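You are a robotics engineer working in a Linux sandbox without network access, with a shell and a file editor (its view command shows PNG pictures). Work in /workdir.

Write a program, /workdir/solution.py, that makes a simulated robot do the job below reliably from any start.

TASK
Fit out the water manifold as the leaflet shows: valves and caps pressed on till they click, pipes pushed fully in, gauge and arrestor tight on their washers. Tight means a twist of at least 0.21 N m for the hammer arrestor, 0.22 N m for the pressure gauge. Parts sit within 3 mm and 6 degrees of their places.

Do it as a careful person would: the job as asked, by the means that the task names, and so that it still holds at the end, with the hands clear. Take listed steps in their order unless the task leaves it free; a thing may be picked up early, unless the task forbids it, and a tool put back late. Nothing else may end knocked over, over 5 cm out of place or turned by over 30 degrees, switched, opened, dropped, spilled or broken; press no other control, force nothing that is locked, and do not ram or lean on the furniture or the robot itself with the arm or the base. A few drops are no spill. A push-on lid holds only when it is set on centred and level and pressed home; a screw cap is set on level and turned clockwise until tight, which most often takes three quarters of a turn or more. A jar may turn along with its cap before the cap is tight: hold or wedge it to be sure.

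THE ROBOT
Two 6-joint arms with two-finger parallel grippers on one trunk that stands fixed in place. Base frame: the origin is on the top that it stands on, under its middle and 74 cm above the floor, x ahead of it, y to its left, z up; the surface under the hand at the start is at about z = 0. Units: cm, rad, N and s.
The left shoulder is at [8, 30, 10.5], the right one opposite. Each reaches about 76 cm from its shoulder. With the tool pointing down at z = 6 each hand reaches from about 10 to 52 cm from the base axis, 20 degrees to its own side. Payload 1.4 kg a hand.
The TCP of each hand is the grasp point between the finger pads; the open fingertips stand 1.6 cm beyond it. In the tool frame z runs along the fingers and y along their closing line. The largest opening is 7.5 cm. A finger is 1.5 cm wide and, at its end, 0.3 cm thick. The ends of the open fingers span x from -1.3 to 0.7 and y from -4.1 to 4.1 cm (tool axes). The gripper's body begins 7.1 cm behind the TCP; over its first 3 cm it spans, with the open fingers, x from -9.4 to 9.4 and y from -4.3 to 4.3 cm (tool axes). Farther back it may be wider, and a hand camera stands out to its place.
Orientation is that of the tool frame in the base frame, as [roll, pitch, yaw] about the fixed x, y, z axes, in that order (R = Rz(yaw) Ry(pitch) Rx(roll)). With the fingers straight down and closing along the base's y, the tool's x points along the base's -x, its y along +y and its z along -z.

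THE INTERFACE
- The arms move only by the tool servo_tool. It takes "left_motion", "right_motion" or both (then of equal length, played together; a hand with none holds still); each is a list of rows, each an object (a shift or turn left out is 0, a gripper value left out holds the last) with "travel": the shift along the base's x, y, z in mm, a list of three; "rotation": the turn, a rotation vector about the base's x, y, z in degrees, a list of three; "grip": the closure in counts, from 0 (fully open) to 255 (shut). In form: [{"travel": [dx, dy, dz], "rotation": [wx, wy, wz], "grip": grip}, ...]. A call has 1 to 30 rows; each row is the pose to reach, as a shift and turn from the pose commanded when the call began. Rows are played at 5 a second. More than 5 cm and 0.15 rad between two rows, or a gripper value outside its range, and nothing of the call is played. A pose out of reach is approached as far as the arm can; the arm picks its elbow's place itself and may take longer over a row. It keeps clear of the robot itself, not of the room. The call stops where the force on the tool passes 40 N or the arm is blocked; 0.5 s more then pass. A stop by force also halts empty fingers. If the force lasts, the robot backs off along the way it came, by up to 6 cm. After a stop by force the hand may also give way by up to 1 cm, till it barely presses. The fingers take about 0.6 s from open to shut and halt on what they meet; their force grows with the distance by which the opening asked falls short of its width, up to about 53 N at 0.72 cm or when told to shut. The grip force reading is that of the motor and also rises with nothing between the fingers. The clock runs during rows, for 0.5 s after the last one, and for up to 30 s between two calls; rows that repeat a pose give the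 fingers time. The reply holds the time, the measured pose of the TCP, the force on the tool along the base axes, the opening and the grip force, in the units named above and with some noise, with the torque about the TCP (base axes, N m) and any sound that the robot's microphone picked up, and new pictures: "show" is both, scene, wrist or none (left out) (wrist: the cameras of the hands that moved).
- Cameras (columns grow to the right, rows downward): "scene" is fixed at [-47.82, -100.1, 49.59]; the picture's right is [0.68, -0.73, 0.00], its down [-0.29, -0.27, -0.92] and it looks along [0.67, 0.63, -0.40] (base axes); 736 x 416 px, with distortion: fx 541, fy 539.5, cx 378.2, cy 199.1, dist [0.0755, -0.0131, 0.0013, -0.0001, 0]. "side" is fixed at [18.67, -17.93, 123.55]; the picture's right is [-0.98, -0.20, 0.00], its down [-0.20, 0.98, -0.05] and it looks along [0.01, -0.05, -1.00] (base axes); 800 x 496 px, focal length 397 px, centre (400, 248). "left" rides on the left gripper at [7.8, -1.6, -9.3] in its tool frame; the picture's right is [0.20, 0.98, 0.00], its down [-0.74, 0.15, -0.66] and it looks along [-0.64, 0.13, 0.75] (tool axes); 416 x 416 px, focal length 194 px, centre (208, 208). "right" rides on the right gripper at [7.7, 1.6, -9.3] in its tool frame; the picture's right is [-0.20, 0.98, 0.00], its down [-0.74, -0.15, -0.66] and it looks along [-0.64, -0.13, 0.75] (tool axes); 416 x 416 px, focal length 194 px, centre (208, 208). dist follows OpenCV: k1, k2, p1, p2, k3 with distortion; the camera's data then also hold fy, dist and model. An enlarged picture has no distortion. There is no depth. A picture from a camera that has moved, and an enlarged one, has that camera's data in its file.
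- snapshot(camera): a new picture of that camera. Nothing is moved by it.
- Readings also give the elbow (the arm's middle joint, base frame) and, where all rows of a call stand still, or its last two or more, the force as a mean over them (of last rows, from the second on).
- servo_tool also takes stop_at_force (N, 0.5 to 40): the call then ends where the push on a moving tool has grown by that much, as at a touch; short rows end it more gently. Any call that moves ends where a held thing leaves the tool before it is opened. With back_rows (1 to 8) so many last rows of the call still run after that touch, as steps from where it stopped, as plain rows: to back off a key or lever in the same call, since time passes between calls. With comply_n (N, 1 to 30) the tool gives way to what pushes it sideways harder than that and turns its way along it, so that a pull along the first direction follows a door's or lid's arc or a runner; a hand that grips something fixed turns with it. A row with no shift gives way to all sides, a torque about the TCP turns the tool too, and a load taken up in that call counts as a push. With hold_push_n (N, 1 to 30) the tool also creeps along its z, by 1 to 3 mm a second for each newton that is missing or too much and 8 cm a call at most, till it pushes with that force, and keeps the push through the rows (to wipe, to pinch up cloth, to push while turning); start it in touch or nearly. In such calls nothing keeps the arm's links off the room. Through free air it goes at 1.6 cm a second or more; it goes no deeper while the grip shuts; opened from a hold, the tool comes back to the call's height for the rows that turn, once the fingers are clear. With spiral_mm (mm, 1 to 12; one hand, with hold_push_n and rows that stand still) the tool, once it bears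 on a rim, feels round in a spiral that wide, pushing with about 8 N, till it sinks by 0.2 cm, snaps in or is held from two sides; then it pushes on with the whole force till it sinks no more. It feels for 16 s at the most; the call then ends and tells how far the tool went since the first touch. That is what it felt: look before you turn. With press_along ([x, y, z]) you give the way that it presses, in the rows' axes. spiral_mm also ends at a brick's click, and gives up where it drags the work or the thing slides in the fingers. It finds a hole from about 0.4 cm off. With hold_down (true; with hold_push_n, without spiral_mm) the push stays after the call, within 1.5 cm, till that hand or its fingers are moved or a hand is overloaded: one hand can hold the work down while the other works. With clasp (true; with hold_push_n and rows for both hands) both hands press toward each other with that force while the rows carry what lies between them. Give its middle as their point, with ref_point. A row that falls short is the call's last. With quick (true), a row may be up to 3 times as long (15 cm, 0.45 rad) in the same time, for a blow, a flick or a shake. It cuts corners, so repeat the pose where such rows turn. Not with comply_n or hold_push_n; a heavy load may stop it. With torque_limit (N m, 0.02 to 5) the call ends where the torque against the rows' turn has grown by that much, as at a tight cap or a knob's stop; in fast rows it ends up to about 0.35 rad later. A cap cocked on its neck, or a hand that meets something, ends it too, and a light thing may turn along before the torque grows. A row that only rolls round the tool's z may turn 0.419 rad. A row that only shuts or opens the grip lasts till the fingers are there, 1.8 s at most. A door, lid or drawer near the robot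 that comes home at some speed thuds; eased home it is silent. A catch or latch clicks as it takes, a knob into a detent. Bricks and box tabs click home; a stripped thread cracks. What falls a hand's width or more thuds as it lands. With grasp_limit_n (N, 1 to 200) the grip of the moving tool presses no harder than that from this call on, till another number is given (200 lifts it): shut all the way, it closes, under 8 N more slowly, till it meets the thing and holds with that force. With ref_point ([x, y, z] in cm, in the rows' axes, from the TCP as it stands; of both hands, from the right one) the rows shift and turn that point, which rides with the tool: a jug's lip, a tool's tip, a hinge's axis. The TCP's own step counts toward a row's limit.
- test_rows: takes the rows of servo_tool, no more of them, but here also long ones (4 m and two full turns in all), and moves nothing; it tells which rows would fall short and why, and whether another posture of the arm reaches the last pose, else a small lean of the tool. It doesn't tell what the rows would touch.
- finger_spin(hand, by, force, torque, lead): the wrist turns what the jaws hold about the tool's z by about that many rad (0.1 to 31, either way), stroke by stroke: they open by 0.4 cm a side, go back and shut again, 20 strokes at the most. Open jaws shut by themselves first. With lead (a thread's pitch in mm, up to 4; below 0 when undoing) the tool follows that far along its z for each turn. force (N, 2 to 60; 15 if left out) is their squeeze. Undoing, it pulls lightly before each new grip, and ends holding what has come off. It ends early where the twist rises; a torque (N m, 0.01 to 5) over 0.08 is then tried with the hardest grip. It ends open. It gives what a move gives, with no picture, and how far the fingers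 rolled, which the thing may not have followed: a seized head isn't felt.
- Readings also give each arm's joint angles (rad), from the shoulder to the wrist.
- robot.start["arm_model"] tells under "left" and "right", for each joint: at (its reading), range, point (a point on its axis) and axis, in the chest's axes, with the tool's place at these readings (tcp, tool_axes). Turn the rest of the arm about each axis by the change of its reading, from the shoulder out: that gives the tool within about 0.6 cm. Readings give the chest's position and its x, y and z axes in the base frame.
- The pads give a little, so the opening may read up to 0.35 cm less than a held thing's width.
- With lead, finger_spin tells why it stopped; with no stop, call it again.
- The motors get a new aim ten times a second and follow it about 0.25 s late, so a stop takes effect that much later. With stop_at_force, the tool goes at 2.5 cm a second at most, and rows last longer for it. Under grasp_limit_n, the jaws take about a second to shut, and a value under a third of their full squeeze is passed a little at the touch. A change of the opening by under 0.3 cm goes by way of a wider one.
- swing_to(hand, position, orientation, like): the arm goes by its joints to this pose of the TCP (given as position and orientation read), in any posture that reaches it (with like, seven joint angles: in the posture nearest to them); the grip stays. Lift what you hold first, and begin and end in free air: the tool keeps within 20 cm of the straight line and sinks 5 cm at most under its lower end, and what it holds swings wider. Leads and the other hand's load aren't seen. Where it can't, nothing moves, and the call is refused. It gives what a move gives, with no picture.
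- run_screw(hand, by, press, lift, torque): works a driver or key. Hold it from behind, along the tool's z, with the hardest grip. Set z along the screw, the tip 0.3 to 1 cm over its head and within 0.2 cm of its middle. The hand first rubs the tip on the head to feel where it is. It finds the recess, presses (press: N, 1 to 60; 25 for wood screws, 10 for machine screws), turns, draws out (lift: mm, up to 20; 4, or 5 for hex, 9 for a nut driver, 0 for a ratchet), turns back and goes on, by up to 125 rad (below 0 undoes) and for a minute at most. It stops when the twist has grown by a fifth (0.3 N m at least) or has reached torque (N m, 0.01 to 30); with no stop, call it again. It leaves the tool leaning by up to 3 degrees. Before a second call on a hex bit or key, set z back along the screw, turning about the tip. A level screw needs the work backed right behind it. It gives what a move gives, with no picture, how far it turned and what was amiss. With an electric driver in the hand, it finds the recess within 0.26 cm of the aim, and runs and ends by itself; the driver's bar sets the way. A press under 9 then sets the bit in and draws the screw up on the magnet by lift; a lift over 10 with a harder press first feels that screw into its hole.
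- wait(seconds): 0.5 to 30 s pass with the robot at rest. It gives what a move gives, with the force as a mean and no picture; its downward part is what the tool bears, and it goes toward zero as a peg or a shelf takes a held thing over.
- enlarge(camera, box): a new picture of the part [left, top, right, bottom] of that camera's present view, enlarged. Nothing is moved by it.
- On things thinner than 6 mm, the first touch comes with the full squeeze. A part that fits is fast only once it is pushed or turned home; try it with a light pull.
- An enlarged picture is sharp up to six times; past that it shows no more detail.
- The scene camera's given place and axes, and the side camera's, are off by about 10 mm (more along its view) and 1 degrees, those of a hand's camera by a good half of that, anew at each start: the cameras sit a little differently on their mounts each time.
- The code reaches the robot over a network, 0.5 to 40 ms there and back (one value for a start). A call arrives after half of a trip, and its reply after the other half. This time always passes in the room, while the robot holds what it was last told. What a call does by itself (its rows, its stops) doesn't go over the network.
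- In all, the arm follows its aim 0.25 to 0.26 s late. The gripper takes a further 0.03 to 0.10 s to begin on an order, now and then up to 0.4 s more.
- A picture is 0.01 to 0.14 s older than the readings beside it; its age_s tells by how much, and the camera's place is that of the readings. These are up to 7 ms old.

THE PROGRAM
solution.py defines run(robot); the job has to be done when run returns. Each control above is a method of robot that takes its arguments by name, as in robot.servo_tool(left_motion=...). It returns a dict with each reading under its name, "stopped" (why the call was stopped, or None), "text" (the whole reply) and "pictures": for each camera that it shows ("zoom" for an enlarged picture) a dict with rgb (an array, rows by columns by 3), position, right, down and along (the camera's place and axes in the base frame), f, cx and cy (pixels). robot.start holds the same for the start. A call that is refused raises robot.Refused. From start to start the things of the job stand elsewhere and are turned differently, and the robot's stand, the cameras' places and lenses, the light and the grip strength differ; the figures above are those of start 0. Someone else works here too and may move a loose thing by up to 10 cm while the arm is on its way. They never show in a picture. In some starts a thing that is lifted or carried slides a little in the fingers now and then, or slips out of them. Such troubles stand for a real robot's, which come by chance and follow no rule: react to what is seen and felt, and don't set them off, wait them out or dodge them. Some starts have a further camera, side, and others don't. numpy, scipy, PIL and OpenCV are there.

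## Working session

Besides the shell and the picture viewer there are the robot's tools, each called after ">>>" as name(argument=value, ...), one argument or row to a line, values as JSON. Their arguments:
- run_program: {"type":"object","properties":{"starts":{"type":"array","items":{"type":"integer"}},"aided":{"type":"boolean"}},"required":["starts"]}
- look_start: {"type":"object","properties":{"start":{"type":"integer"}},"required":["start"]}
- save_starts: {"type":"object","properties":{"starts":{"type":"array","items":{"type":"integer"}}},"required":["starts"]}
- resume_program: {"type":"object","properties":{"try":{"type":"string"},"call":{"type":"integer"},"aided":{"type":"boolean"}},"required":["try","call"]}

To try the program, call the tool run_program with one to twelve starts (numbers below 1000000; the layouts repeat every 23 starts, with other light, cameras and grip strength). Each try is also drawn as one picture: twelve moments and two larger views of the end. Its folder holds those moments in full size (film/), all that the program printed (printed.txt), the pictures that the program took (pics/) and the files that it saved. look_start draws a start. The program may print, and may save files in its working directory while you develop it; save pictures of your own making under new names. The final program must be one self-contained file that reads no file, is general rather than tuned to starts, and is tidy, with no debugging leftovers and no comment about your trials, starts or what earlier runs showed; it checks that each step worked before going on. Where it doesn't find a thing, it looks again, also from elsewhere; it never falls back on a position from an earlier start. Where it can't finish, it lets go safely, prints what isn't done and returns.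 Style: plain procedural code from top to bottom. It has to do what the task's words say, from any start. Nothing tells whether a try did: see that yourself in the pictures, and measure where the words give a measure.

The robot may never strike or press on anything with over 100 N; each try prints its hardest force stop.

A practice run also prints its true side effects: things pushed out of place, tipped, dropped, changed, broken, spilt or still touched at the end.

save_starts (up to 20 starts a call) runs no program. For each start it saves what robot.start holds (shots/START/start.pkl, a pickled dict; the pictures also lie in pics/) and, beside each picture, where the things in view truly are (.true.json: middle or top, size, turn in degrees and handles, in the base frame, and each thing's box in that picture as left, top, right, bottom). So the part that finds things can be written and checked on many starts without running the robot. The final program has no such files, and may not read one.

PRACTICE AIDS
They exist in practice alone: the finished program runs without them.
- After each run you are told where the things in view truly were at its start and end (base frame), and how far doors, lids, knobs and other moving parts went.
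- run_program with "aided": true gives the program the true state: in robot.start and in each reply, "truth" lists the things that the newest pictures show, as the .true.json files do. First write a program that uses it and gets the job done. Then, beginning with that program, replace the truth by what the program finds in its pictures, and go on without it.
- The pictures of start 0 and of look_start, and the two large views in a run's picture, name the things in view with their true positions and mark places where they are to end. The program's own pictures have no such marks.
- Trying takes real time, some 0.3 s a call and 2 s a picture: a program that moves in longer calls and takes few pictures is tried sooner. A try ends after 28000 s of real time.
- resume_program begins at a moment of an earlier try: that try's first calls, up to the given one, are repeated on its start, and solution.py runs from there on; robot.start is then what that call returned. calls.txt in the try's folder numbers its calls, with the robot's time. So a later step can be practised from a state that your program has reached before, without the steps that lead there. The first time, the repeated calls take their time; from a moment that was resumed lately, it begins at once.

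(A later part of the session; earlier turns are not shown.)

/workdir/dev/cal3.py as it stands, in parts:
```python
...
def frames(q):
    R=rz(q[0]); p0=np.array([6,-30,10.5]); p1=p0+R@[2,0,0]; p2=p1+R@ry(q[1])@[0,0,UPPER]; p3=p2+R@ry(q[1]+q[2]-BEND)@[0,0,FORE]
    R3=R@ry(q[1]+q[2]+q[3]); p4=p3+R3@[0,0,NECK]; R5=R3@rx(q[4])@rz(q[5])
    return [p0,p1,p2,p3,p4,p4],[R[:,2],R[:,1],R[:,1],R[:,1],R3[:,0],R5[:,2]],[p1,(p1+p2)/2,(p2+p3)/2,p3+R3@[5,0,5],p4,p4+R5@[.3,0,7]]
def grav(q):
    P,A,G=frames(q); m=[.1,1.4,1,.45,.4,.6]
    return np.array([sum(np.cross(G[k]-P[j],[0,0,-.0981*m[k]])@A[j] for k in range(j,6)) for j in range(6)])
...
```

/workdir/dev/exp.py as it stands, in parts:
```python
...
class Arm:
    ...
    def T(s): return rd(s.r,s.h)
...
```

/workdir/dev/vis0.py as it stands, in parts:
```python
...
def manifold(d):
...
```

```bash
cd /workdir/dev; cat > /tmp/t.py <<'E'
import sys; sys.path.insert(0,'/workdir/dev')
from cal3 import *
R=pickle.load(open('/workdir/runs/008_start1/out.pkl','rb'))
K=np.array([80,80,80,10,10,10])
for t in R:
    for qc,q,r in R[t]:
        if r['stopped']: break
        P,A,G=frames(q); F=np.array(r['right_mean force']); M=np.array(r['right_ft_torque']); p=np.array(r['right_position'])
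        J=np.array([np.r_[np.cross(A[j],(p-P[j])/100),A[j]] for j in range(6)])
        print((1000*(qc-q)).round(),-J@np.r_[F,M],-J[1:4,:3]@F,(1000*q).round(), fk('right',qc)[:3,3]-p)
E
python /tmp/t.py
```

```text
[ 6. 13.  6. -9.  2.  4.] [ 0.04  0.39  0.31 -0.17  0.03 -0.01] [ 0.52  0.43 -0.04] [-1505.   251.  1904.   976.    -2.    -4.] [ 0.15  0.09 -0.48]
[  5.  11.   9. -11.   2.   6.] [ 0.15  0.35  0.2  -0.15 -0.09  0.02] [ 0.4   0.25 -0.1 ] [-1505.   267.  1925.   940.    -2.    -5.] [ 0.14  0.14 -0.5 ]
[  3.   9.  11. -10.   2.   6.] [ 0.14  0.49  0.29 -0.17 -0.04  0.03] [ 0.52  0.33 -0.13] [-1503.   277.  1935.   920.    -2.    -5.] [ 0.08  0.21 -0.49]
[  4.  15.  22. -27.   2.   7.] [ 0.25  1.68  1.65  0.01 -0.05  0.07] [1.81 1.78 0.15] [-1504.   279.  1935.   918.    -2.    -6.] [ 0.1   0.25 -0.92]
[  4.  25.  30. -43.   2.   7.] [ 0.26  2.78  2.64  0.02 -0.11  0.06] [2.91 2.76 0.14] [-1504.   277.  1937.   915.    -2.    -6.] [ 0.1   0.25 -1.4 ]
[  4.  33.  40. -62.   2.   7.] [ 0.27  3.62  3.37 -0.03 -0.15  0.08] [3.79 3.54 0.14] [-1504.   278.  1938.   914.    -2.    -6.] [ 0.11  0.25 -1.88]
[  4.  41.  50. -78.   2.   7.] [ 0.2   4.65  4.41  0.05 -0.06  0.08] [4.84 4.6  0.25] [-1504.   279.  1939.   912.    -2.    -6.] [ 0.11  0.26 -2.32]
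[  4.  50.  59. -96.   2.   7.] [ 0.43  5.43  4.88 -0.18 -0.18  0.08] [5.66 5.11 0.05] [-1504.   279.  1939.   911.    -2.    -6.] [ 0.1   0.26 -2.79]
[   3.   62.   63. -111.    2.    6.] [ 0.34  6.18  5.33 -0.41 -0.12  0.06] [ 6.43  5.57 -0.16] [-1503.   277.  1944.   906.    -2.    -5.] [ 0.08  0.23 -3.24]
[  3.  52.  55. -93.   2.   6.] [ 0.36  5.11  4.47 -0.31 -0.11  0.06] [ 5.35  4.71 -0.07] [-1503.   277.  1943.   907.    -2.    -5.] [ 0.07  0.23 -2.77]
[  3.  36.  36. -56.   2.   6.] [ 0.29  3.27  2.81 -0.2  -0.05  0.07] [ 3.38  2.92 -0.09] [-1503.   275.  1942.   909.    -2.    -5.] [ 0.07  0.25 -1.85]
[  4.  21.  15. -20.   2.   6.] [ 0.11  1.44  1.06 -0.21 -0.01  0.05] [ 1.43  1.05 -0.21] [-1503.   273.  1941.   911.    -2.    -6.] [ 0.09  0.24 -0.92]
[ 3.  5. -6. 13.  2.  6.] [ 0.17 -0.33 -0.71 -0.31 -0.09  0.03] [-0.4  -0.78 -0.38] [-1503.   273.  1940.   916.    -2.    -5.] [0.08 0.16 0.04]
[  2. -13. -10.   7.   2.   4.] [ 0.08 -0.62 -0.38  0.26 -0.03  0.01] [-0.7  -0.46  0.18] [-1501.   264.  1894.  1000.    -2.    -4.] [ 0.06 -0.24  0.55]
[ -0.  10.  11. -17.  -4.   8.] [-0.06  0.45  0.44  0.03  0.1   0.03] [0.49 0.47 0.06] [-1687.  -246.  2500.   391.   -86.  1027.] [ 0.07  0.03 -0.41]
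[ -1.   5.  11. -14.  -5.   8.] [-0.05  0.45  0.43  0.02  0.08  0.01] [0.51 0.49 0.08] [-1687.  -218.  2528.   337.   -85.  1027.] [ 0.09  0.09 -0.31]
[ -1.   7.  12. -17.  -4.   7.] [ 0.07  1.1   1.14  0.14  0.11 -0.03] [1.22 1.26 0.27] [-1687.  -207.  2540.   314.   -85.  1028.] [ 0.06  0.07 -0.36]
[  0.  20.  22. -40.   1.   6.] [ 0.46  2.28  1.84 -0.04  0.18 -0.04] [2.46 2.02 0.14] [-1688.  -206.  2543.   310.   -91.  1029.] [ 0.01  0.06 -0.82]
[  6.  35.  29. -59.  10.   7.] [ 0.82  3.61  3.02  0.11  0.26 -0.07] [3.79 3.2  0.29] [-1694.  -207.  2548.   302.  -100.  1028.] [ 0.03  0.06 -1.29]
[ 10.  52.  36. -79.  16.   8.] [ 1.03  4.45  3.38 -0.14  0.39 -0.06] [4.69 3.62 0.1 ] [-1698.  -208.  2553.   295.  -105.  1026.] [ 0.05  0.05 -1.75]
[ 12.  58.  43. -99.  18.   8.] [ 1.52  5.23  3.55 -0.45  0.28  0.  ] [ 5.49  3.81 -0.19] [-1700.  -198.  2558.   287.  -107.  1027.] [ 0.05 -0.03 -1.94]
[  17.   74.   52. -123.   25.    7.] [ 1.71  6.32  4.07 -0.64  0.46  0.04] [ 6.57  4.33 -0.39] [-1705.  -197.  2561.   283.  -115.  1027.] [ 0.07 -0.04 -2.4 ]
```

```bash
mkdir -p /workdir/src; cd /workdir/src
cat > 10_base.py <<'E'
"""Fit out the water manifold as its leaflet shows.

Lengths are in cm and poses are 4 x 4 matrices. The world frame is the manifold's own: its origin
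lies on the table under the middle of the plate, y points to the HOT end and the labels face -x.
"""
import itertools

import cv2
import numpy as np
from numpy.linalg import inv, norm
from scipy.spatial import ConvexHull
from scipy.spatial.transform import Rotation
from devlog import log, keep, mark  #D

X, Y, Z = range(3)
SAME = np.eye(4)
UP = np.array([0.0, 0.0, 1.0])
QUARTER = np.pi / 2


# ---------------------------------------------------------------- poses

def at(x=0.0, y=0.0, z=0.0):
    pose = np.eye(4)
    pose[:3, 3] = x, y, z
    return pose


def turn(axis, angle):
    """The turn about one of the axes; an array of angles gives an array of poses."""
    pose = np.zeros(np.shape(angle) + (4, 4)) + SAME
    i, j = (axis + 1) % 3, (axis + 2) % 3
    pose[..., i, i] = pose[..., j, j] = np.cos(angle)
    pose[..., j, i] = np.sin(angle)
    pose[..., i, j] = -np.sin(angle)
    return pose


def all_round(axis, count):
    return turn(axis, np.arange(count) * 2 * np.pi / count)


def apply(pose, points):
    return np.asarray(points, float) @ pose[:3, :3].T + pose[:3, 3]


def unit(vectors):
    return vectors / (norm(vectors, axis=-1, keepdims=True) + 1e-12)


def nudge(pose, step, pivot=None):
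    """The pose turned by the rotation vector step[:3] about the pivot, and shifted by step[3:]."""
    pivot = pose[:3, 3] if pivot is None else pivot
    change = np.eye(4)
    change[:3, :3] = Rotation.from_rotvec(step[:3]).as_matrix()
    change[:3, 3] = pivot + step[3:] - change[:3, :3] @ pivot
    return change @ pose


def gap(start, end):
    """The step that nudges one pose into another."""
    turned_by = Rotation.from_matrix(end[..., :3, :3] @ np.swapaxes(start[..., :3, :3], -1, -2))
    return np.concatenate([turned_by.as_rotvec(), end[..., :3, 3] - start[..., :3, 3]], axis=-1)


def nearest(poses, pose):
    """Of several poses, the one that is turned most like the given one."""
    return poses[np.argmax((poses[:, :3, :3] * pose[:3, :3]).sum(axis=(1, 2)))]


E
cat > 20_models.py <<'E'
# ---------------------------------------------------------------- shapes of the things

def rod(paint, radius, low, high, bevels=(0.0, 0.0), pose=SAME, sides=36):
    """A convex piece that is round about the z axis of the pose, with bevelled ends."""
    profile = {(radius - bevels[0], low), (radius, low + bevels[0]),
               (radius, high - bevels[1]), (radius - bevels[1], high)}
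    points = np.vstack([(all_round(Z, sides) @ at(r, 0, z))[:, :3, 3] for r, z in sorted(profile)])
    return {"paint": paint, "points": apply(pose, points), "frame": pose @ at(z=(low + high) / 2),
            "half": np.array([radius, radius, (high - low) / 2]), "corner": radius}


def block(paint, one, other, bevel=0.0, pose=SAME):
    """A box between two corners, with bevelled edges."""
    low, high = np.minimum(one, other), np.maximum(one, other)
    points = [corner for inset in (1 - np.eye(3)) * bevel
              for corner in itertools.product(*zip(low + inset, high - inset))]
    return {"paint": paint, "points": apply(pose, points), "frame": pose @ at(*(low + high) / 2),
            "half": (high - low) / 2, "corner": 0.0}


def shape(pieces, step=0.2):
    """Join convex pieces. An edge sample holds its place, direction, two face normals and sharpness."""
    edges = []
    for piece in pieces:
        hull = ConvexHull(piece["points"])
        normals = hull.equations[:, :3]
        for face, corner in np.argwhere(hull.neighbors > np.arange(len(normals))[:, None]):
            one, other = normals[face], normals[hull.neighbors[face, corner]]
            a, b = piece["points"][np.delete(hull.simplices[face], corner)]
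            if one @ other < 0.99999 and norm(b - a) > 0.06:
                count = max(1, round(norm(b - a) / step))
                rest = [*unit(b - a), *one, *other, one @ other < 0.87]
                edges += [[*(a + (b - a) * (k + 0.5) / count), *rest] for k in range(count)]
        piece["planes"] = np.unique(hull.equations.round(6), axis=0)
        piece["middle"] = (piece["points"].min(0) + piece["points"].max(0)) / 2
        piece["size"] = norm(piece["points"] - piece["middle"], axis=1).max()
    points = np.vstack([piece["points"] for piece in pieces])
    middle = (points.min(0) + points.max(0)) / 2
    return {"pieces": pieces, "edges": np.random.default_rng(0).permutation(edges), "points": points,
            "middle": middle, "size": norm(points - middle, axis=1).max()}


STUBS = (14.7, 9.3, 3.9, -3.9, -9.3, -14.7)
BOSS_Y, BOSS_TOP, BOSS_SEAT = 21.5, 7.18, 5.28
STUB_TOP, STUB_SEAT = 7.6, 5.42
OUTLET = at(z=3.66) @ turn(X, QUARTER)


def manifold_shape():
    pieces = [block("white", (-4.84, -25.55, 0), (4.84, 25.55, 1.53), 0.12)]
    for end, paint in ((1, "red"), (-1, "blue")):
        pieces += [block(paint, (-4.37, end * 8.35, 1), (-2.64, end * 17.26, 1.54)),
                   rod("copper", 1.26, 1.63, 23.96, (0.25, 0.25), at(z=3.61) @ turn(X, -end * QUARTER)),
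                   rod("brass", 1.68, 4.23, BOSS_SEAT, pose=at(y=end * BOSS_Y), sides=6),
                   rod("brass", 0.98, 5, BOSS_TOP, (0, 0.1), at(y=end * BOSS_Y))]
        for x, y in itertools.product((-1.38, 1.38), (end * 6.61, end * 18.1)):
            pieces.append(block(paint, (x - 0.46, y - 0.56, 1), (x + 0.46, y + 0.56, 4.36), 0.13))
    for y in STUBS:
        pieces += [rod("copper", 1.22, 4, STUB_SEAT, (0, 0.15), at(y=y)),
                   rod("copper", 0.8, 5, STUB_TOP, (0, 0.14), at(y=y))]
    return shape(pieces, 0.3)


def finger_shape(side):
    """One finger, with its pad in the plane y = 0. A level is z, two bounds of x and two of y."""
    levels = [(1.42, -0.39, 0.5, 0, 0.156), (1.265, -0.64, 0.72, -0.016, 0.195), (-1.37, -2.96, 0.744, 0.078, 0.66),
              (-5.2, -5.9, 0.78, 0.205, 2.225), (-6.2, -6.8, 0.42, 0.33, 2.48)]
    rings = [[(x, side * y, z) for x in (back, front) for y in (inner, outer)]
             for z, back, front, inner, outer in levels]
    finger = shape([{"paint": "black", "points": np.vstack(part)} for part in (rings[:3], rings[2:])], 0.08)
    edges = finger["edges"]
    true_edge = (edges[:, Z] > -6.1) & (edges[:, X] > -5.3) & ((abs(edges[:, 5]) > 0.05) | (edges[:, Z] > 0))
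    finger["edges"] = edges[true_edge] * ([1] * 12 + [0])
    return finger


SHAPES = {
    "manifold": manifold_shape(),
    "washer": shape([rod("green", 1.6, 0, 0.5, sides=60), rod("hole", 1.08, -0.001, 0.501, sides=48)]),
    "arrestor": shape([rod("brass", 1.57, 0, 2.08), rod("copper", 1.385, 1, 8.8, (0, 0.5))]),
    "gauge": shape([rod("brass", 1.55, 0, 3), rod("black", 2.58, 2.15, 4.4, (0.22, 0.22), sides=60),
                    rod("white", 2.34, 4.3, 4.401, sides=60)]),
    "cap": shape([rod("black", 1.26, 0, 2.78, (0, 0.13))]),
    "valve": shape([rod("black", 1.4, 0, 0.48, (0.08, 0)), rod("brass", 1.4, 0.48, 5.16, (0, 0.15)),
                    rod("brass", 0.9, 5, 5.62, pose=turn(Z, QUARTER), sides=6),
                    block("steel", (-0.33, -0.33, 5), (0.33, 0.33, 6.78)),
                    rod("brass", 1.21, 1.23, 3.32, pose=OUTLET), rod("black", 1.25, 3.32, 3.81, (0, 0.1), OUTLET),
                    rod("hole", 0.95, 3, 3.82, pose=OUTLET)]),
    "pipe": shape([rod("colour", 0.8, -4.5, 4.5), rod("hole", 0.62, -4.501, 4.501)]),
    "handle": shape([block("colour", (-2, -0.8, 0), (2, 0.8, 1.8), 0.29)], 0.12),
    "finger+": finger_shape(1),
    "finger-": finger_shape(-1),
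    "palm": shape([block("black", (-9.4, -6.3, -10.2), (1.0, 6.3, -6.4))]),
}


E
cat > 30_vision.py <<'E'
# ---------------------------------------------------------------- fitting shapes to pictures

def pixels(view, points):
    """Where points given in the camera's frame lie in the picture."""
    return points[..., :2] / np.maximum(points[..., 2:], 0.1) * view["f"] + view["centre"]


def hidden(kind, eye, points, margin):
    """Which points a shape hides from the eye; all are given in the shape's frame."""
    found = np.zeros(len(points), bool)
    rays = points - eye
    lengths, ways = norm(rays, axis=1), unit(rays)
    for piece in SHAPES[kind]["pieces"]:
        middle, planes = piece["middle"] - eye, piece["planes"]
        along = np.clip(ways @ middle, 0, lengths)
        near = np.flatnonzero((norm(middle - ways * along[:, None], axis=1) < piece["size"] + 0.2) & ~found)
        if len(near):
            slope = rays[near] @ planes[:, :3].T + 1e-12
            cross = -(planes[:, :3] @ eye + planes[:, 3] - margin) / slope
            found[near] = np.where(slope < 0, cross, 0).max(1) < np.where(slope > 0, cross, 1).min(1).clip(max=1)
    return found


def outline(view, kind, pose, screens, most):
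    """The visible edge samples of a thing: world places, pixels, normals in the picture and weights."""
    edges = SHAPES[kind]["edges"]
    to_camera = inv(view["eye"]) @ pose
    eye = inv(to_camera)[:3, 3]
    sight = unit(eye - edges[:, :3])
    one, other = (sight * edges[:, 6:9]).sum(1), (sight * edges[:, 9:12]).sum(1)
    weight = np.where(one * other < 0, 1.0, 0.6 * (one > 0.05) * (other > 0.05) * edges[:, 12])
    local = apply(to_camera, edges[:, :3])
    spots = pixels(view, local)
    framed = (local[:, Z] > 2) & (spots > 3).all(1) & (spots < len(view["rgb"]) - 4).all(1)
    chosen = np.flatnonzero((weight > 0) & framed)[:2 * most]
    chosen = chosen[~hidden(kind, eye, edges[chosen, :3], -0.015)]
    for screen in screens:
        into = inv(screen["pose"]) @ pose
        chosen = chosen[~hidden(screen["kind"], apply(into, eye), apply(into, edges[chosen, :3]), 0.12)]
    chosen = chosen[:most]
    ahead = pixels(view, apply(to_camera, edges[chosen, :3] + 0.01 * edges[chosen, 3:6]))
    normals = unit(ahead - spots[chosen])[:, ::-1] * [1, -1]
    return apply(pose, edges[chosen, :3]), spots[chosen], normals, weight[chosen]


def edges_near(view, spots, normals, reach):
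    """Offsets and strengths of the five best picture edges along each normal."""
    if "slopes" not in view:
        light = np.log(cv2.GaussianBlur(view["rgb"].astype(np.float32), (0, 0), 0.9) + 20)
        view["slopes"] = [cv2.Sobel(light, -1, dx, 1 - dx, scale=1 / 8) for dx in (1, 0)]
    steps = np.arange(-reach, reach + 1)
    lines = (spots[:, None] + normals[:, None] * steps[:, None]).astype(np.float32)
    gx, gy = (cv2.remap(slope, lines, None, cv2.INTER_LINEAR) for slope in view["slopes"])
    nx, ny = normals.T.astype(np.float32)[:, :, None, None]
    across, along = norm(gx * nx + gy * ny, axis=2), norm(gx * ny - gy * nx, axis=2)
    before, here, after = across[:, :-2], across[:, 1:-1], across[:, 2:]
    peak = (here > before) & (here >= after)
    strength = peak * np.maximum(here - 1.5 * along[:, 1:-1], 0) ** 2
    strength = strength / (strength + 0.06 ** 2)
    offsets = steps[1:-1] + 0.5 * peak * (after - before) / np.maximum(2 * here - after - before, 1e-6)
    best = np.argsort(-strength, axis=1)[:, :5]
    return np.take_along_axis(offsets, best, 1), np.take_along_axis(strength, best, 1)


def edge_terms(view, kind, pose, screens, pivot, reach, most):
    """How the outline moves in the picture with a nudge of the pose, and the picture edges near it."""
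    points, spots, normals, weight = outline(view, kind, pose, screens, most)
    if len(points) < 12:
        return None
    local = apply(inv(view["eye"]), points)
    rates = np.c_[normals, -(normals * local[:, :2]).sum(1) / local[:, Z]] * (view["f"] / local[:, 2:])
    rates = rates @ view["eye"][:3, :3].T
    return np.c_[np.cross(points - pivot, rates), rates], *edges_near(view, spots, normals, reach), weight


def fit(sights, pose, spread, reaches, pivot=None, most=400):
    """Move a pose till its outlines lie on the pictures' edges.

    A sight is a view, a kind of shape, that shape's place on the pose and the things that may hide it.
    The spread tells how far the pose may be off. Gives the pose, the share of the outline that was
    matched and the information matrix of the measurement.
    """
    pivot = pose[:3, 3] if pivot is None else pivot
    prior, total = np.diag(1 / np.square(spread)), np.zeros(6)
    for reach in reaches:
        terms = [edge_terms(view, kind, pose @ place, screens, pivot + total[3:], reach, most)
                 for view, kind, place, screens in sights]
        if not any(terms):
            return pose, 0.0, np.zeros((6, 6))
        rates, offsets, strength, weight = (np.concatenate(column) for column in zip(*filter(None, terms)))
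        step = np.zeros(6)
        for blur in np.geomspace(reach / 2, max(0.7, reach / 6), 6):
            match = strength * np.exp(-0.5 * ((offsets - (rates @ step)[:, None]) / blur) ** 2)
            pull = (match * offsets).sum(1) / (match.sum(1) + 1e-9)
            trust = weight * match.sum(1) / (match.sum(1) + 0.2) / (10 * blur ** 2)
            information = rates.T @ (rates * trust[:, None])
            step = np.linalg.solve(information + prior, rates.T @ (trust * pull) - prior @ total)
        pose = nudge(pose, step, pivot + total[3:])
        total += step
    return pose, np.average(match.max(1), weights=weight), information


E
cat > 40_arm.py <<'E'
# ---------------------------------------------------------------- the arms' geometry

LINKS = ((at(z=10.5), Z), (at(x=2), Y), (at(z=26.4), Y), (at(x=-6, z=24.5), Y), (at(z=7.4), X), (SAME, Z))
FLANGE_TO_TOOL = at(4.4, 0, 16.63)
LOWEST = np.array([-2.58, -1.535, 0.035, -1.535, -1.535, -2.059])
HIGHEST = np.array([2.58, 2.059, 3.054, 1.535, 1.535, 2.059])
WEIGHTS = ((1, 13.7, (0, 0, 13.2)), (2, 9.8, (-3, 0, 12.25)), (3, 4.4, (5, 0, 5)), (4, 3.9, (0, 0, 0)),
           (5, 5.9, (0.3, 0, 7)))
STIFFNESS = np.array([95, 95, 95, 10, 10, 10.0])
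FRICTION_LAG = np.array([4.4, 10, 9, 13, 7.8, 5.5]) / 1000
SAG = np.radians([0, 0.07, 0.12, 0.37, 0.6, 0])
PLAY = np.radians([0.14, 0.05, 0.02, 0.03, 0.03, 0.04])
# What an arm's calibration holds: its stand, the joints' offsets, sag and play, and the camera's seat.
TRIM_SPREAD = np.r_[0.01, 0.01, 0.1, 3, 3, 1, np.radians([0.01, 1.5, 1.5, 4, 4, 4]), SAG / 2 + 1e-6, PLAY / 2,
                    0.01, 0.01, 0.01, 0.1, 0.1, 0.1]


def chain(joints):
    """The frames of the six links and of the tool, on the arm's own foot."""
    frames = [SAME]
    for k, (link, axis) in enumerate(LINKS):
        frames.append(frames[-1] @ link @ turn(axis, joints[..., k]))
    return frames[1:] + [frames[-1] @ FLANGE_TO_TOOL]


def solve(tool):
    """The joint angles for tool poses given on the arm's own foot; NaN where out of reach."""
    wrist = (tool @ inv(FLANGE_TO_TOOL))[..., :3, 3]
    swing = np.arctan2(wrist[..., Y], wrist[..., X])
    hand = turn(Z, -swing) @ tool
    pitch = np.arctan2(hand[..., 0, 2], hand[..., 2, 2]) % (2 * np.pi)
    out = np.hypot(wrist[..., X], wrist[..., Y]) - 2 - 7.4 * np.sin(pitch)
    high = wrist[..., Z] - 10.5 - 7.4 * np.cos(pitch)
    upper, fore = 26.4, np.hypot(24.5, 6)
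    cosine = (out ** 2 + high ** 2 - upper ** 2 - fore ** 2) / (2 * upper * fore)
    bend = np.arccos(np.where(abs(cosine) < 0.995, cosine, np.nan))
    shoulder = np.arctan2(out, high) - np.arctan2(fore * np.sin(bend), upper + fore * cosine)
    elbow = bend + np.arctan2(6, 24.5)
    return np.stack([swing, shoulder, elbow, pitch - shoulder - elbow, -np.arcsin(hand[..., 1, 2].clip(-1, 1)),
                     np.arctan2(hand[..., 1, 0], hand[..., 1, 1])], axis=-1)


def leeway(joints):
    """How far the joints are from their nearest limit; negative where they cannot be taken."""
    return np.nan_to_num(np.minimum(joints - LOWEST, HIGHEST - joints).min(-1), nan=-1.0)


def torques(frames, point, force):
    """The joint torques (N m) that a force at a point on the arm amounts to."""
    return np.stack([(np.cross(point - frame[..., :3, 3], force) * frame[..., :3, axis]).sum(-1) / 100
                     for frame, (_, axis) in zip(frames, LINKS)], axis=-1)


def own_weight(joints):
    frames = chain(joints)
    return sum(torques(frames, (frames[link] @ at(*middle))[..., :3, 3], -weight * UP) * (np.arange(6) <= link)
               for link, weight, middle in WEIGHTS)


def joint_error(trim, load, way=0.0):
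    """By how much the true joint angles exceed their readings."""
    slack = np.radians(0.15) * np.tanh(load / 0.05) * (np.arange(6) == 4)
    return trim[6:12] + (SAG + trim[12:18]) * load + slack - (PLAY + trim[18:24]) * way


def true_tool(arm, trim, joints, load, way):
    tool = chain(joints + joint_error(trim, load, way))[-1]
    return nudge(arm["stand"], trim[:6]) @ tool @ nudge(SAME, trim[24:])


def tool_at(arm, joints, way=0.0):
    """The tool's true pose in the world at these joint readings."""
    return true_tool(arm, arm["trim"], joints, own_weight(joints), way)


def tool_now(arm):
    return tool_at(arm, arm["joints"], arm["way"])


def joints_for(arm, tool):
    """The joint readings at which the tool truly has this pose in the world."""
    trim = arm["trim"]
    joints = solve(inv(nudge(arm["stand"], trim[:6])) @ tool @ inv(nudge(SAME, trim[24:])))
    return joints - joint_error(trim, own_weight(joints - trim[6:12]))


def calibrate(arm):
    """Fit the arm's trim to all the places where its camera has seen the manifold."""
    joints, way, tools, pivots, roots = (np.array(column) for column in zip(*arm["fixes"]))
    load = own_weight(joints)
    spots = inv(tools) @ np.array([at(*pivot) for pivot in pivots])

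    def misfit(trim):
        return np.einsum("nij,nj->ni", roots, gap(tools @ spots, true_tool(arm, trim, joints, load, way) @ spots))

    trim = arm["trim"]
    for softness in (30, 6, 3):
        now = misfit(trim)
        weight = np.repeat(1 / (1 + (now ** 2).sum(1) / softness ** 2), 6) ** 0.5
        rates = np.array([(misfit(trim + 1e-5 * e) - now).ravel() / 1e-5 for e in np.eye(len(trim))])
        trim = trim - np.linalg.solve(rates * weight @ rates.T + np.diag(TRIM_SPREAD ** -2),
                                      rates * weight @ now.ravel() + trim / TRIM_SPREAD ** 2)
    arm["trim"] = trim
    log("calibrate", arm["name"], len(joints), np.sort(norm(misfit(trim), axis=1))[[0, len(joints) // 2, -1]])  #D


# ---------------------------------------------------------------- moving an arm

def new_arm(robot, name):
    side = 1 if name == "left" else -1
    arm = {"robot": robot, "name": name, "side": side, "foot": at(6, 30 * side), "stand": at(6, 30 * side),
           "trim": np.zeros(len(TRIM_SPREAD)), "fixes": [], "way": np.zeros(6), "load": None, "heard": "",
           "doubt": 1.0}
    take_reading(arm, robot.start)
    arm["aim"] = arm["joints"]
    picture = robot.start["pictures"][name]
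    camera = at(*picture["position"])
    camera[:3, :3] = Rotation.from_matrix(np.c_[picture["right"], picture["down"], picture["along"]]).as_matrix()
    arm["camera"] = inv(arm["foot"] @ chain(arm["joints"])[-1]) @ camera
    arm["lens"] = {"f": picture["f"], "centre": np.array([picture["cx"], picture["cy"]]), "size": len(picture["rgb"])}
    return arm


def take_reading(arm, reply):
    name = arm["name"]
    tool = at(*reply[name + "_position"])
    tool[:3, :3] = Rotation.from_euler("xyz", reply[name + "_orientation"]).as_matrix()
    arm["joints"] = solve(inv(arm["foot"]) @ tool)
    arm["width"] = reply[name + "_width"]
    arm["force"] = np.array(reply.get(name + "_mean force", reply[name + "_wrist_force"]))
    arm["heard"] += reply.get("text", "").lower()
    arm["reply"] = reply  #D


def row_count(path):
    """How many rows each step of a joint path needs at full speed."""
    tools = chain(np.asarray(path))[-1]
    steps = gap(tools[:-1], tools[1:])
    return np.maximum.reduce([norm(steps[:, :3], axis=1) / 0.14, norm(steps[:, 3:], axis=1) / 4.6,
                              abs(np.diff(path, axis=0)).max(1) / 0.25])


def play(arm, path, **options):
    """Command one row for each set of joint angles. Tells whether all of them were played."""
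    path = np.clip([arm["aim"], *path], LOWEST - 0.02, HIGHEST + 0.02)
    path[0] = arm["aim"]
    path = [row for a, b, count in zip(path, path[1:], row_count(path))
            for row in np.linspace(a, b, int(count * 0.97) + 2)[1:]]
    for first in range(0, len(path), 30):
        part = np.array([arm["aim"], *path[first:first + 30]])
        tools = chain(part)[-1]
        rows = [{"rotation": np.degrees(step[:3]).tolist(), "travel": (10 * step[3:]).tolist()}
                for step in gap(tools[0], tools[1:])]
        reply = arm["robot"].servo_tool(**{arm["name"] + "_motion": rows}, **options)
        take_reading(arm, reply)
        if reply["stopped"]:
            arm["aim"], arm["doubt"] = arm["joints"], 1.0
            return False
        arm["aim"] = part[-1]
    return True


def follow(arm, route, speed=1.0):
    """Go through free air along a joint path, easing in and out and leading the joints' friction."""
    route = np.array([arm["joints"], *route])
    fine = np.vstack([np.linspace(a, b, 8, endpoint=False) for a, b in zip(route, route[1:])] + [route[-1]])
    marks = np.r_[0, np.cumsum(row_count(fine) + 1e-6)]
    count = int(marks[-1] / speed) + 4
    pace = np.minimum(np.minimum(np.arange(1, count + 1) / 2, np.arange(count, 0, -1) / 3.5 - 0.15), 1)
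    path = np.array([np.interp(np.cumsum(pace) / pace.sum() * marks[-1], marks, joint) for joint in fine.T]).T
    ways = [np.clip((arm["aim"] - arm["joints"]) / FRICTION_LAG, -1, 1)]
    for step in np.diff([route[0], *path], axis=0):
        ways.append(np.clip(ways[-1] + step / 0.002, -1, 1))
    path = path + FRICTION_LAG * ways[1:]
    if not play(arm, [*path, path[-1]]):
        return False
    moved = np.ptp(route, axis=0) > 0.025
    arm["way"] = np.where(moved, ways[-1], arm["way"])
    miss = arm["joints"] - route[-1]
    log("  follow", len(path), "miss", (1000 * miss).round(), "way", ways[-1].round(1) * moved)  #D
    arm["aim"] = arm["aim"] + arm["doubt"] * miss * (moved | (abs(miss) > 0.012))
    arm["doubt"] = max(0.3, 0.7 * arm["doubt"])
    return True


def line(arm, start, end):
    """The joint path that takes the tool straight from one pose to another."""
    step = gap(start, end)
    shares = np.linspace(0, 1, int(norm(step[3:]) + 10 * norm(step[:3])) + 2)[1:]
    return joints_for(arm, np.array([nudge(start, share * step) for share in shares]))


def slide(arm, tool, speed=0.4):
    """Move the tool in a straight line, as far as the joints allow."""
    path = line(arm, tool_now(arm), tool)
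    path = path[np.cumprod(leeway(path) > -0.2) > 0]
    return len(path) > 0 and follow(arm, path.clip(LOWEST, HIGHEST), speed)


def set_jaws(arm, width, force=200):
    """Open the jaws to a width, or shut them (width 0) with at most that force."""
    rows = [{"grip": int(np.clip(round(255 * (1 - width / 7.5)), 0, 255))}] * 3
    take_reading(arm, arm["robot"].servo_tool(**{arm["name"] + "_motion": rows}, grasp_limit_n=force))


E
cat > 50_look.py <<'E'
# ---------------------------------------------------------------- looking through a hand's camera

MANIFOLD = {"kind": "manifold", "pose": SAME}


def photograph(arm, point=None, span=0.0):
    """A view from the hand's camera; given a point, enlarged to show that span around it."""
    tool, lens = tool_now(arm), arm["lens"]
    eye = tool @ arm["camera"]
    if point is None:
        picture = arm["robot"].snapshot(camera=arm["name"])["pictures"][arm["name"]]
    else:
        local = apply(inv(eye), point)
        half = int(np.clip(span / 2 * lens["f"] / max(local[Z], 1), 36, lens["size"] / 2))
        left, top = np.clip(pixels(lens, local) - half, 0, lens["size"] - 2 * half).astype(int).tolist()
        box = [left, top, left + 2 * half, top + 2 * half]
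        picture = arm["robot"].enlarge(camera=arm["name"], box=box)["pictures"]["zoom"]
    view = {"rgb": np.asarray(picture["rgb"]), "f": picture["f"], "eye": eye, "camera": arm["camera"],
            "centre": np.array([picture["cx"], picture["cy"]]) - 0.5,
            "joints": arm["joints"], "way": arm["way"], "width": arm["width"]}
    keep(view, arm, picture)  #D
    return view


def tool_in(view):
    return view["eye"] @ inv(view["camera"])


def hand_in(view):
    """The pieces of the hand that hide things from its own camera."""
    tool, half = tool_in(view), view["width"] / 2
    return [{"kind": "finger+", "pose": tool @ at(y=half)}, {"kind": "finger-", "pose": tool @ at(y=-half)},
            {"kind": "palm", "pose": tool}]


def find_fingers(arm):
    """Measure where the camera sits on the hand from the outlines of the fingers."""
    sights = []
    for width in (1.5, 4.0, 7.0):
        set_jaws(arm, width)
        view = dict(photograph(arm, tool_now(arm)[:3, 3], 16), eye=arm["camera"])
        one, other, _ = hand_in(view)
        sights += [(view, one["kind"], one["pose"], [other]), (view, other["kind"], other["pose"], [one])]
    fits = [fit(sights, at(x, y), [0.015] * 3 + [0.5] * 3, (16, 10, 6, 4), most=100)
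            for x, y in itertools.product((-0.6, 0, 0.6), repeat=2)]
    rough = max(fits, key=lambda found: found[1])[0]
    hand, score, _ = fit(sights, at(*rough[:3, 3]), [0.015] * 3 + [0.5] * 3, (8, 5, 3, 3))
    log("fingers", score, gap(SAME, hand))  #D
    arm["camera"] = inv(hand) @ arm["camera"]
    return score > 0.4


def take_fix(arm, view, screens, spread=(0.006, 0.15), reaches=(8, 5, 3, 3)):
    """Correct the view's place by the manifold that it shows, and note that for the calibration."""
    screens = hand_in(view) + screens
    points = outline(view, "manifold", SAME, screens, 400)[0]
    if len(points) < 120:
        return False
    pivot = points.mean(0)
    pose, score, information = fit([(view, "manifold", SAME, screens)], SAME, np.repeat(spread, 3), reaches, pivot, 900)
    log("  fix", view["id"], len(points), round(score, 2), gap(at(*pivot), pose @ at(*pivot)) * ([57.3] * 3 + [1] * 3))  #D
    if score < 0.3:
        return False
    view["eye"] = inv(pose) @ view["eye"]
    scatter = inv(information + 1e-3 * np.eye(6)) + np.diag(np.repeat([0.002, 0.05], 3) ** 2)
    arm["fixes"].append((view["joints"], view["way"], tool_in(view), pivot, np.linalg.cholesky(inv(scatter)).T))
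    return True


E
cat > ../dev/devlog.py <<'E'
import pickle,os,time,numpy as np,cv2
np.set_printoptions(precision=2,suppress=True,linewidth=200)
cv2.setNumThreads(1)
S={'f':None,'n':0,'t':0.0,'calls':0,'on':False}
def log(*a):
    if S['on']:
        if S['f'] is None: S['f']=open('log.txt','w')
        print('%4d %6.1f'%(S['calls'],S['t']),*[round(float(x),3) if isinstance(x,(float,np.floating)) else x for x in a],file=S['f'],flush=True)
    elif S.get('echo'): print(*a)
def keep(view,arm,picture):
    view['id']=S['n']; S['n']+=1
    if S['on']:
        os.makedirs('views',exist_ok=True)
        pickle.dump(dict(view,arm=arm['name'],call=S['calls'],raw={k:v for k,v in picture.items() if k!='rgb'},truth=S.get('truth')),open('views/%04d.pkl'%view['id'],'wb'))
def mark(name,obj):
    if S['on']:
        os.makedirs('marks',exist_ok=True)
        class P(pickle.Pickler):
            def persistent_id(s,o): return 'robot' if isinstance(o,Spy) else None
        P(open('marks/%04d_%s.pkl'%(S['calls'],name),'wb')).dump((obj,S['n']))
def unmark(path,robot=None):
    class U(pickle.Unpickler):
        def persistent_load(s,i): return robot
    obj,S['n']=U(open(path,'rb')).load(); S['calls']=int(os.path.basename(path)[:4]); return obj
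SKIP=('left_','right_','chest','time_s','right joints','left joints','stops so far')
class Spy:
    def __init__(s,robot): s.r=robot; s.start=robot.start; s.Refused=robot.Refused; S['on']=True
    def __getattr__(s,k):
        def f(**kw):
            r=getattr(s.r,k)(**kw); S['calls']+=1; S['t']=r.get('time_s',S['t'])
            if r.get('pictures'): S['truth']=r.get('truth')
            t=[l for l in r.get('text','').split('\n') if l and not l.startswith(SKIP) and '.png' not in l]
            if t and k not in('snapshot','enlarge'): log('   >>',k,' | '.join(t)[:400])
            return r
        return f
E
cat > ../dev/build.py <<'E'
import glob,sys
t=''.join(open(f).read() for f in sorted(glob.glob('/workdir/src/[0-9]*.py'))).rstrip()+'\n'
open('/workdir/dev/core.py','w').write(t)
if 'final' in sys.argv:
    open('/workdir/solution.py','w').write(''.join(l for l in t.splitlines(True) if not l.rstrip().endswith('#D')))
E
cd ..; python dev/build.py; cd dev; time python -c "
import core,kin,pickle,numpy as np
q=np.array([.3,.2,1.6,1.1,.2,.7]); print(core.at(6,-30)@core.chain(q)[-1]-kin.fk('right',q), core.solve(core.chain(q)[-1]))
import cal3; print(cal3.grav(q),core.own_weight(q))
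D,F=pickle.load(open('/workdir/runs/007_start2/out.pkl','rb'))
for p in (D[3][2],D[3][1]['pictures']['right']): print({k:v for k,v in p.items() if k!='rgb'})
"; head -20 ../runs/008_start1/calls.txt | cut -c1-200;  head -8 ../runs/007_start1/calls.txt | cut -c1-200; df -h /workdir
```

```text
[[ 0.  0.  0.  0.]
 [ 0.  0.  0. -0.]
 [-0.  0.  0.  0.]
 [ 0.  0.  0.  0.]] [0.3 0.2 1.6 1.1 0.2 0.7]
[ 0.    6.54  4.92  0.1  -0.07 -0.  ] [ 0.    6.53  4.91  0.1  -0.07 -0.  ]
{'position': array([ 18.22, -18.14,  32.61]), 'right': array([0.58, 0.52, 0.63]), 'down': array([-0.11, -0.71,  0.69]), 'along': array([ 0.81, -0.47, -0.35]), 'f': 420.1, 'cx': 450.7, 'cy': 435.5, 'age_s': 0.094}
{'position': array([ 18.22, -18.14,  32.61]), 'right': array([0.58, 0.52, 0.63]), 'down': array([-0.11, -0.71,  0.69]), 'along': array([ 0.81, -0.47, -0.35]), 'f': 193.9, 'cx': 208.0, 'cy': 208.0, 'age_s': 0.088}
1 1.4 s servo_tool
2 4.3 s servo_tool
3 5.7 s servo_tool
4 7.0 s servo_tool
5 8.4 s servo_tool
6 9.7 s servo_tool
7 11.1 s servo_tool
8 12.4 s servo_tool
9 13.7 s servo_tool
10 15.1 s servo_tool
11 16.4 s servo_tool
12 17.8 s servo_tool
13 19.1 s servo_tool
14 20.5 s servo_tool
15 21.8 s servo_tool
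16 23.2 s servo_tool
17 24.5 s servo_tool
18 27.1 s servo_tool
19 28.4 s servo_tool
20 29.7 s servo_tool
1 1.4 s servo_tool
2 2.7 s servo_tool
3 2.8 s enlarge
4 4.3 s servo_tool
5 4.3 s enlarge
6 5.9 s servo_tool
7 5.9 s enlarge
8 7.5 s servo_tool
Filesystem      Size  Used Avail Use% Mounted on
/dev/vda        252G  2.3G   79G   3% /
real	0m0.742s
user	0m0.810s
sys	0m0.076s
```

```bash
cd /workdir/src; python - <<'E'
s=open('40_arm.py').read()
a=s.index('def line(arm'); b=s.index('def set_jaws')
s=s[:a]+'''def eased(arm, tool, most=0.5):
    """The joints for a pose, with the tool leant outward about its tip as far as the wrist needs."""
    outward = tool[:3, 3] - arm["stand"][:3, 3]
    hinge = at(*tool[:3, 3]) @ turn(Z, np.arctan2(outward[Y], outward[X]))
    choices = joints_for(arm, hinge @ turn(Y, -np.arange(0, most, 0.01)) @ inv(hinge) @ tool)
    return choices[np.argmax(leeway(choices).clip(max=0.02).round(2))]


def line(arm, start, end):
    """The joint path that takes the tool straight from one pose toward another, as far as it can."""
    step = gap(start, end)
    shares = np.linspace(0, 1, int(norm(step[3:]) / 1.5 + 10 * norm(step[:3])) + 2)[1:]
    path = np.array([eased(arm, nudge(start, share * step)) for share in shares])
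    return path[np.cumprod(leeway(path) > -0.05) > 0].clip(LOWEST, HIGHEST)


def slide(arm, tool, speed=0.4):
    path = line(arm, tool_now(arm), tool)
    return len(path) > 0 and follow(arm, path, speed)


def settle(arm, tool, back, spot, tolerance=0.05):
    """Run up to a pose from a little way back till a spot on the tool lands where it should."""
    way = unit(back)
    goal = joints_for(arm, tool)
    run_up = eased(arm, at(*back) @ tool) - goal
    run_up = np.where(run_up < 0, -1, 1) * np.maximum(abs(np.nan_to_num(run_up)), 0.02)
    lead = np.zeros(6)
    for attempt in range(6):
        follow(arm, [goal + run_up], 0.5)
        follow(arm, [goal + lead], 0.2)
        miss = apply(tool_now(arm), spot) - apply(tool, spot)
        log("  settle", miss)  #D
        if norm(miss - 0.7 * (miss @ way) * way) < tolerance * (1 + attempt / 4):
            break
        lead += 0.3 * (goal - arm["joints"])


'''+s[b:]
open('40_arm.py','w').write(s)
E
cat > 60_plan.py <<'E'
# ---------------------------------------------------------------- keeping clear of things

def beads(one, other, radius):
    """A row of balls (x, y, z, radius) between two points."""
    count = int(norm(np.subtract(other, one)) / max(radius, 0.5)) + 2
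    return np.linspace((*one, radius), (*other, radius), count)


def moved(pose, balls):
    return np.c_[apply(pose, balls[:, :3]), balls[:, 3]]


def finger_balls():
    rows = []
    for z in (1.45, 1.0, 0.5, 0, -0.6, -1.3, -2.1, -3, -4, -5, -6.2):
        radius = np.interp(-z, (-1.45, 1.37, 5.2, 6.2), (0.15, 0.4, 1.25, 1.5))
        back = np.interp(-z, (-1.45, 1.37, 6.2), (-1.0, -3.2, -9.4))
        rows.append(beads((back + radius, radius, z), (0.75 - radius, radius, z), radius))
    return np.vstack(rows)


FINGER_BALLS = finger_balls()
HAND_BALLS = np.vstack([beads((x, -3.2, -8.7), (x, 3.2, -8.7), 2.2) for x in (-7.8, -5.5, -3.2, -0.9)]
                       + [beads((-4.4, 0, -12), (-4.4, 0, -19), 3.8), beads((-2, 0, -14), (8, 0, -12), 1.8)])
LINK_BALLS = {1: beads((0, 0, 8), (0, 0, 26.4), 5.0), 2: beads((-6, 0, 2), (-6, 0, 24.5), 4.8),
              3: np.vstack([beads((0, 0, 0), (7, 0, 3), 4.0), beads((4, 0, 7.4), (7.5, 0, 7.4), 4.4)])}


def hand_balls(arm, width):
    finger = FINGER_BALLS + (0, width / 2, 0, 0)
    return np.vstack([finger, finger * (1, -1, 1, 1), HAND_BALLS, (8.5, -1.6 * arm["side"], -10.4, 2.3)])


def arm_balls(arm, path, width, load=None):
    """The balls that the arm, its hand and its load fill along a joint path."""
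    hand = hand_balls(arm, width)
    if load:
        points = apply(load["held"], SHAPES[load["kind"]]["edges"][:60, :3])
        hand = np.vstack([hand, np.c_[points, np.full(len(points), 0.05)]])
    path = np.atleast_2d(path)
    frames, stand = chain(path + arm["trim"][6:12]), nudge(arm["stand"], arm["trim"][:6])
    return np.vstack([moved(tool, hand) for tool in tool_at(arm, path)]
                     + [moved(stand @ frame, balls) for link, balls in LINK_BALLS.items() for frame in frames[link]])


def clearance(balls, things, enough=2.0):
    """The least distance from the balls to the things, if that is under enough."""
    least = enough
    for thing in things:
        model = SHAPES[thing["kind"]]
        local = moved(inv(thing["pose"]), balls)
        outside = np.maximum(model["low"] - local[:, :3], local[:, :3] - model["high"]).max(1)
        local = local[outside - local[:, 3] < least]
        for piece in model["pieces"] if len(local) else ():
            beyond = abs(apply(inv(piece["frame"]), local[:, :3])) - piece["half"]
            flat = beyond[:, :2] + piece["corner"]
            both = np.c_[norm(flat.clip(0), axis=1) + flat.max(1).clip(max=0) - piece["corner"], beyond[:, Z]]
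            least = min(least, (norm(both.clip(0), axis=1) + both.max(1).clip(max=0) - local[:, 3]).min())
    return least


def headroom(balls):
    return (balls[:, Z] - balls[:, 3]).min()


def around(job, *but):
    """All that stands on the table, except what is in a hand and the things named."""
    left_out = [id(thing) for thing in (*but, *(arm["load"] for arm in job["arms"]))]
    return [thing for thing in job["fixtures"] + job["parts"] if id(thing) not in left_out]


def free_room(job, arm, path):
    balls = arm_balls(arm, path, arm["width"], arm["load"])
    return min(clearance(balls, around(job)), headroom(balls))


def find_route(job, arm, goal):
    """A joint path to the goal that passes well over everything, or None."""
    start = arm["joints"]
    ends = [min(free_room(job, arm, end), 2.0) - 0.15 for end in (start, goal)]

    def clear(one, other, room):
        count = int(2.5 * row_count([one, (one + other) / 2, other]).sum()) + 3
        return leeway(other) > -0.05 and free_room(job, arm, np.linspace(one, other, count)) >= room

    def perches(end, room):
        raised = [eased(arm, at(z=rise) @ tool_at(arm, end), 1.4) for rise in (4, 9, 15, 23)]
        folded = [np.r_[end[0], -0.5, 1.6, 1.0, 0.0, end[5]], np.r_[end[0], 0.0, 1.2, 0.8, 0.0, end[5]]]
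        return [end] + [perch for perch in raised + folded if leeway(perch) > 0 and clear(end, perch, room)]

    routes = [[one, other] for one, other in itertools.product(perches(start, ends[0]), perches(goal, ends[1]))]
    routes.sort(key=lambda route: row_count([start, *route, goal]).sum())
    for room in (1.85, min(ends)):
        for one, other in routes:
            if clear(one, other, room):
                return [one, other, goal]
    return None


def travel(job, arm, goal):
    route = find_route(job, arm, goal) if leeway(goal) > -0.02 else None
    log(" travel", arm["name"], goal, route and row_count([arm["joints"], *route]))  #D
    return route is not None and follow(arm, route, 0.8 if arm["load"] else 1.0)


def viewpoints(job, arm, point, distance, slant=0.2, heading=None):
    """Free postures from which the camera sees a point past the fingers, the handiest first."""
    bearing, lean, roll, far = (grid.ravel() for grid in np.meshgrid(
        np.arange(24) * np.pi / 12, np.arange(0.1, 1.2, 0.17), np.arange(16) * np.pi / 8, (1.0, 1.35)))
    eyes = at(*point) @ turn(Z, bearing) @ turn(Y, np.pi - lean) @ turn(Z, roll)
    eyes[:, :3, 3] -= eyes[:, :3, Z] * distance * far[:, None]
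    joints = joints_for(arm, eyes @ turn(X, -0.45) @ inv(arm["camera"]))
    cost = 4 * abs(lean - slant) + 3 * far + 0.5 * norm(joints - arm["joints"], axis=1)
    if heading is not None:
        cost -= 2 * np.cos(bearing - heading)
    usable = np.flatnonzero(leeway(joints) > 0.04)
    return (joints[k] for k in usable[np.argsort(cost[usable])][:150] if free_room(job, arm, joints[k]) >= 2)


def face(job, arm, point, distance, slant=0.2, heading=None):
    """Bring the camera to bear on a point."""
    choices = itertools.islice(viewpoints(job, arm, point, distance, slant, heading), 5)
    return any(travel(job, arm, joints) for joints in choices)


E
python - <<'E'
s=open('/workdir/src/20_models.py').read()
s=s.replace('''    middle = (points.min(0) + points.max(0)) / 2
    return {"pieces": pieces, "edges": np.random.default_rng(0).permutation(edges), "points": points,
            "middle": middle,''','''    middle = (points.min(0) + points.max(0)) / 2
    return {"pieces": pieces, "edges": np.random.default_rng(0).permutation(edges), "points": points,
            "low": points.min(0), "high": points.max(0), "middle": middle,''')
open('/workdir/src/20_models.py','w').write(s)
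E
cd ..; python dev/build.py; cd dev; python - <<'E'
import json,pickle,numpy as np
for s in (1,2):
    th={}
    for c in ('side','scene','left','right'):
        for t in json.load(open(f'/workdir/shots/{s}/pics/000_{c}.true.json'))['things']: th[tuple(t['centre'])]=t
    print(s,[(t['name'],t['centre'],t['yaw']) for t in th.values()])
P,M,K,X=pickle.load(open('/workdir/dev/fixed2.pkl','rb')); print(X)
p=pickle.load(open('/workdir/shots/1/start.pkl','rb'))['pictures']['side']
for u,v,z in ((363,279,4.4),(382,119,8.8),(394,166,2.8),(612,286,2)):
    d=np.array(p['along'])+(u-p['cx'])/p['f']*np.array(p['right'])+(v-p['cy'])/p['f']*np.array(p['down']); print(p['position']+d*(z-p['position'][2])/d[2])
E
```

```text
1 [('red tee handle', [24.1, 20.0, 0.9], 167.0), ('red pipe', [11.0, 3.4, 0.8], -111.0), ('red tee handle', [39.1, -32.1, 0.9], -13.0), ('red pipe', [13.5, -4.6, 0.8], -62.0), ('blue tee handle', [40.1, 4.6, 0.9], -109.0), ('blue pipe', [37.5, 13.9, 0.8], -126.0), ('blue tee handle', [48.5, -4.6, 0.9], -71.0), ('blue pipe', [18.4, -10.8, 0.8], -88.0), ('fiber washer', [21.0, -63.4, 1.8], -90.0), ('fiber washer', [20.9, -69.6, 1.8], -93.0), ('stop valve', [29.8, -69.0, 3.4], 52.0), ('stop valve', [43.2, -74.7, 3.4], 124.0), ('stop valve', [21.7, -39.2, 3.4], 119.0), ('stop valve', [44.0, -42.8, 3.4], -152.0), ('blanking cap', [45.2, -54.7, 1.4], 15.0), ('blanking cap', [39.8, -20.7, 1.4], 153.0)]
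2 [('red tee handle', [36.5, -3.6, 0.9], -74.0), ('red pipe', [35.6, 7.2, 0.8], -68.0), ('red tee handle', [47.8, -3.7, 0.9], -123.0), ('red pipe', [24.5, 5.5, 1.8], -90.0), ('blue tee handle', [28.4, 21.7, 0.9], -54.0), ('blue pipe', [23.8, 11.5, 1.8], -90.0), ('blue tee handle', [34.3, 17.6, 0.9], 125.0), ('blue pipe', [13.3, -1.4, 0.8], -85.0), ('fiber washer', [21.0, -63.4, 1.8], -90.0), ('fiber washer', [21.0, -69.6, 1.8], -90.0), ('stop valve', [36.9, -38.0, 3.4], 170.0), ('stop valve', [9.4, -62.6, 3.4], -133.0), ('stop valve', [23.6, -42.9, 3.4], 103.0), ('stop valve', [37.9, -54.0, 3.4], -174.0), ('blanking cap', [14.7, -42.2, 1.4], 120.0), ('blanking cap', [17.4, -51.7, 1.4], -101.0)]
{'gauge': array([ 30.62153314, -58.27069311,   4.39767253]), 'bossC': array([ 30.03061725, -51.53175575,   7.11109098]), 's6': array([ 29.9995287 , -44.71399449,   7.55077553]), 's5': array([ 29.99803859, -39.27590851,   7.576074  ]), 's4': array([ 29.98928558, -33.84770812,   7.61896353]), 'arr': array([21.5102713 , -8.0410916 ,  8.85517233]), 'bossH': array([29.95094582, -8.57086727,  7.36469715]), 's1': array([ 30.00482323, -15.27978221,   7.65157535]), 's2': array([ 30.0315565 , -20.68307295,   7.64040022]), 's3': array([ 30.01341332, -26.0728553 ,   7.62511036]), 'corner': array([ 25.26848913, -55.4022495 ,   1.29257984]), 'lab': array([ 25.615942  , -47.23737843,   1.513716  ]), 'lab2': array([ 27.41412148, -47.22550438,   1.46319473]), 'clip': array([ 28.52541566, -48.10061589,   4.38601371]), 'tubeC': array([ 30.08027194, -54.01043242,   3.64218483])}
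[ 17.86300089 -17.33690839   4.4       ]
[ 46.77548095 -17.80420767   8.8       ]
[ 40.02482855 -20.64450862   2.8       ]
[ 21.54120649 -62.96131556   2.        ]
```

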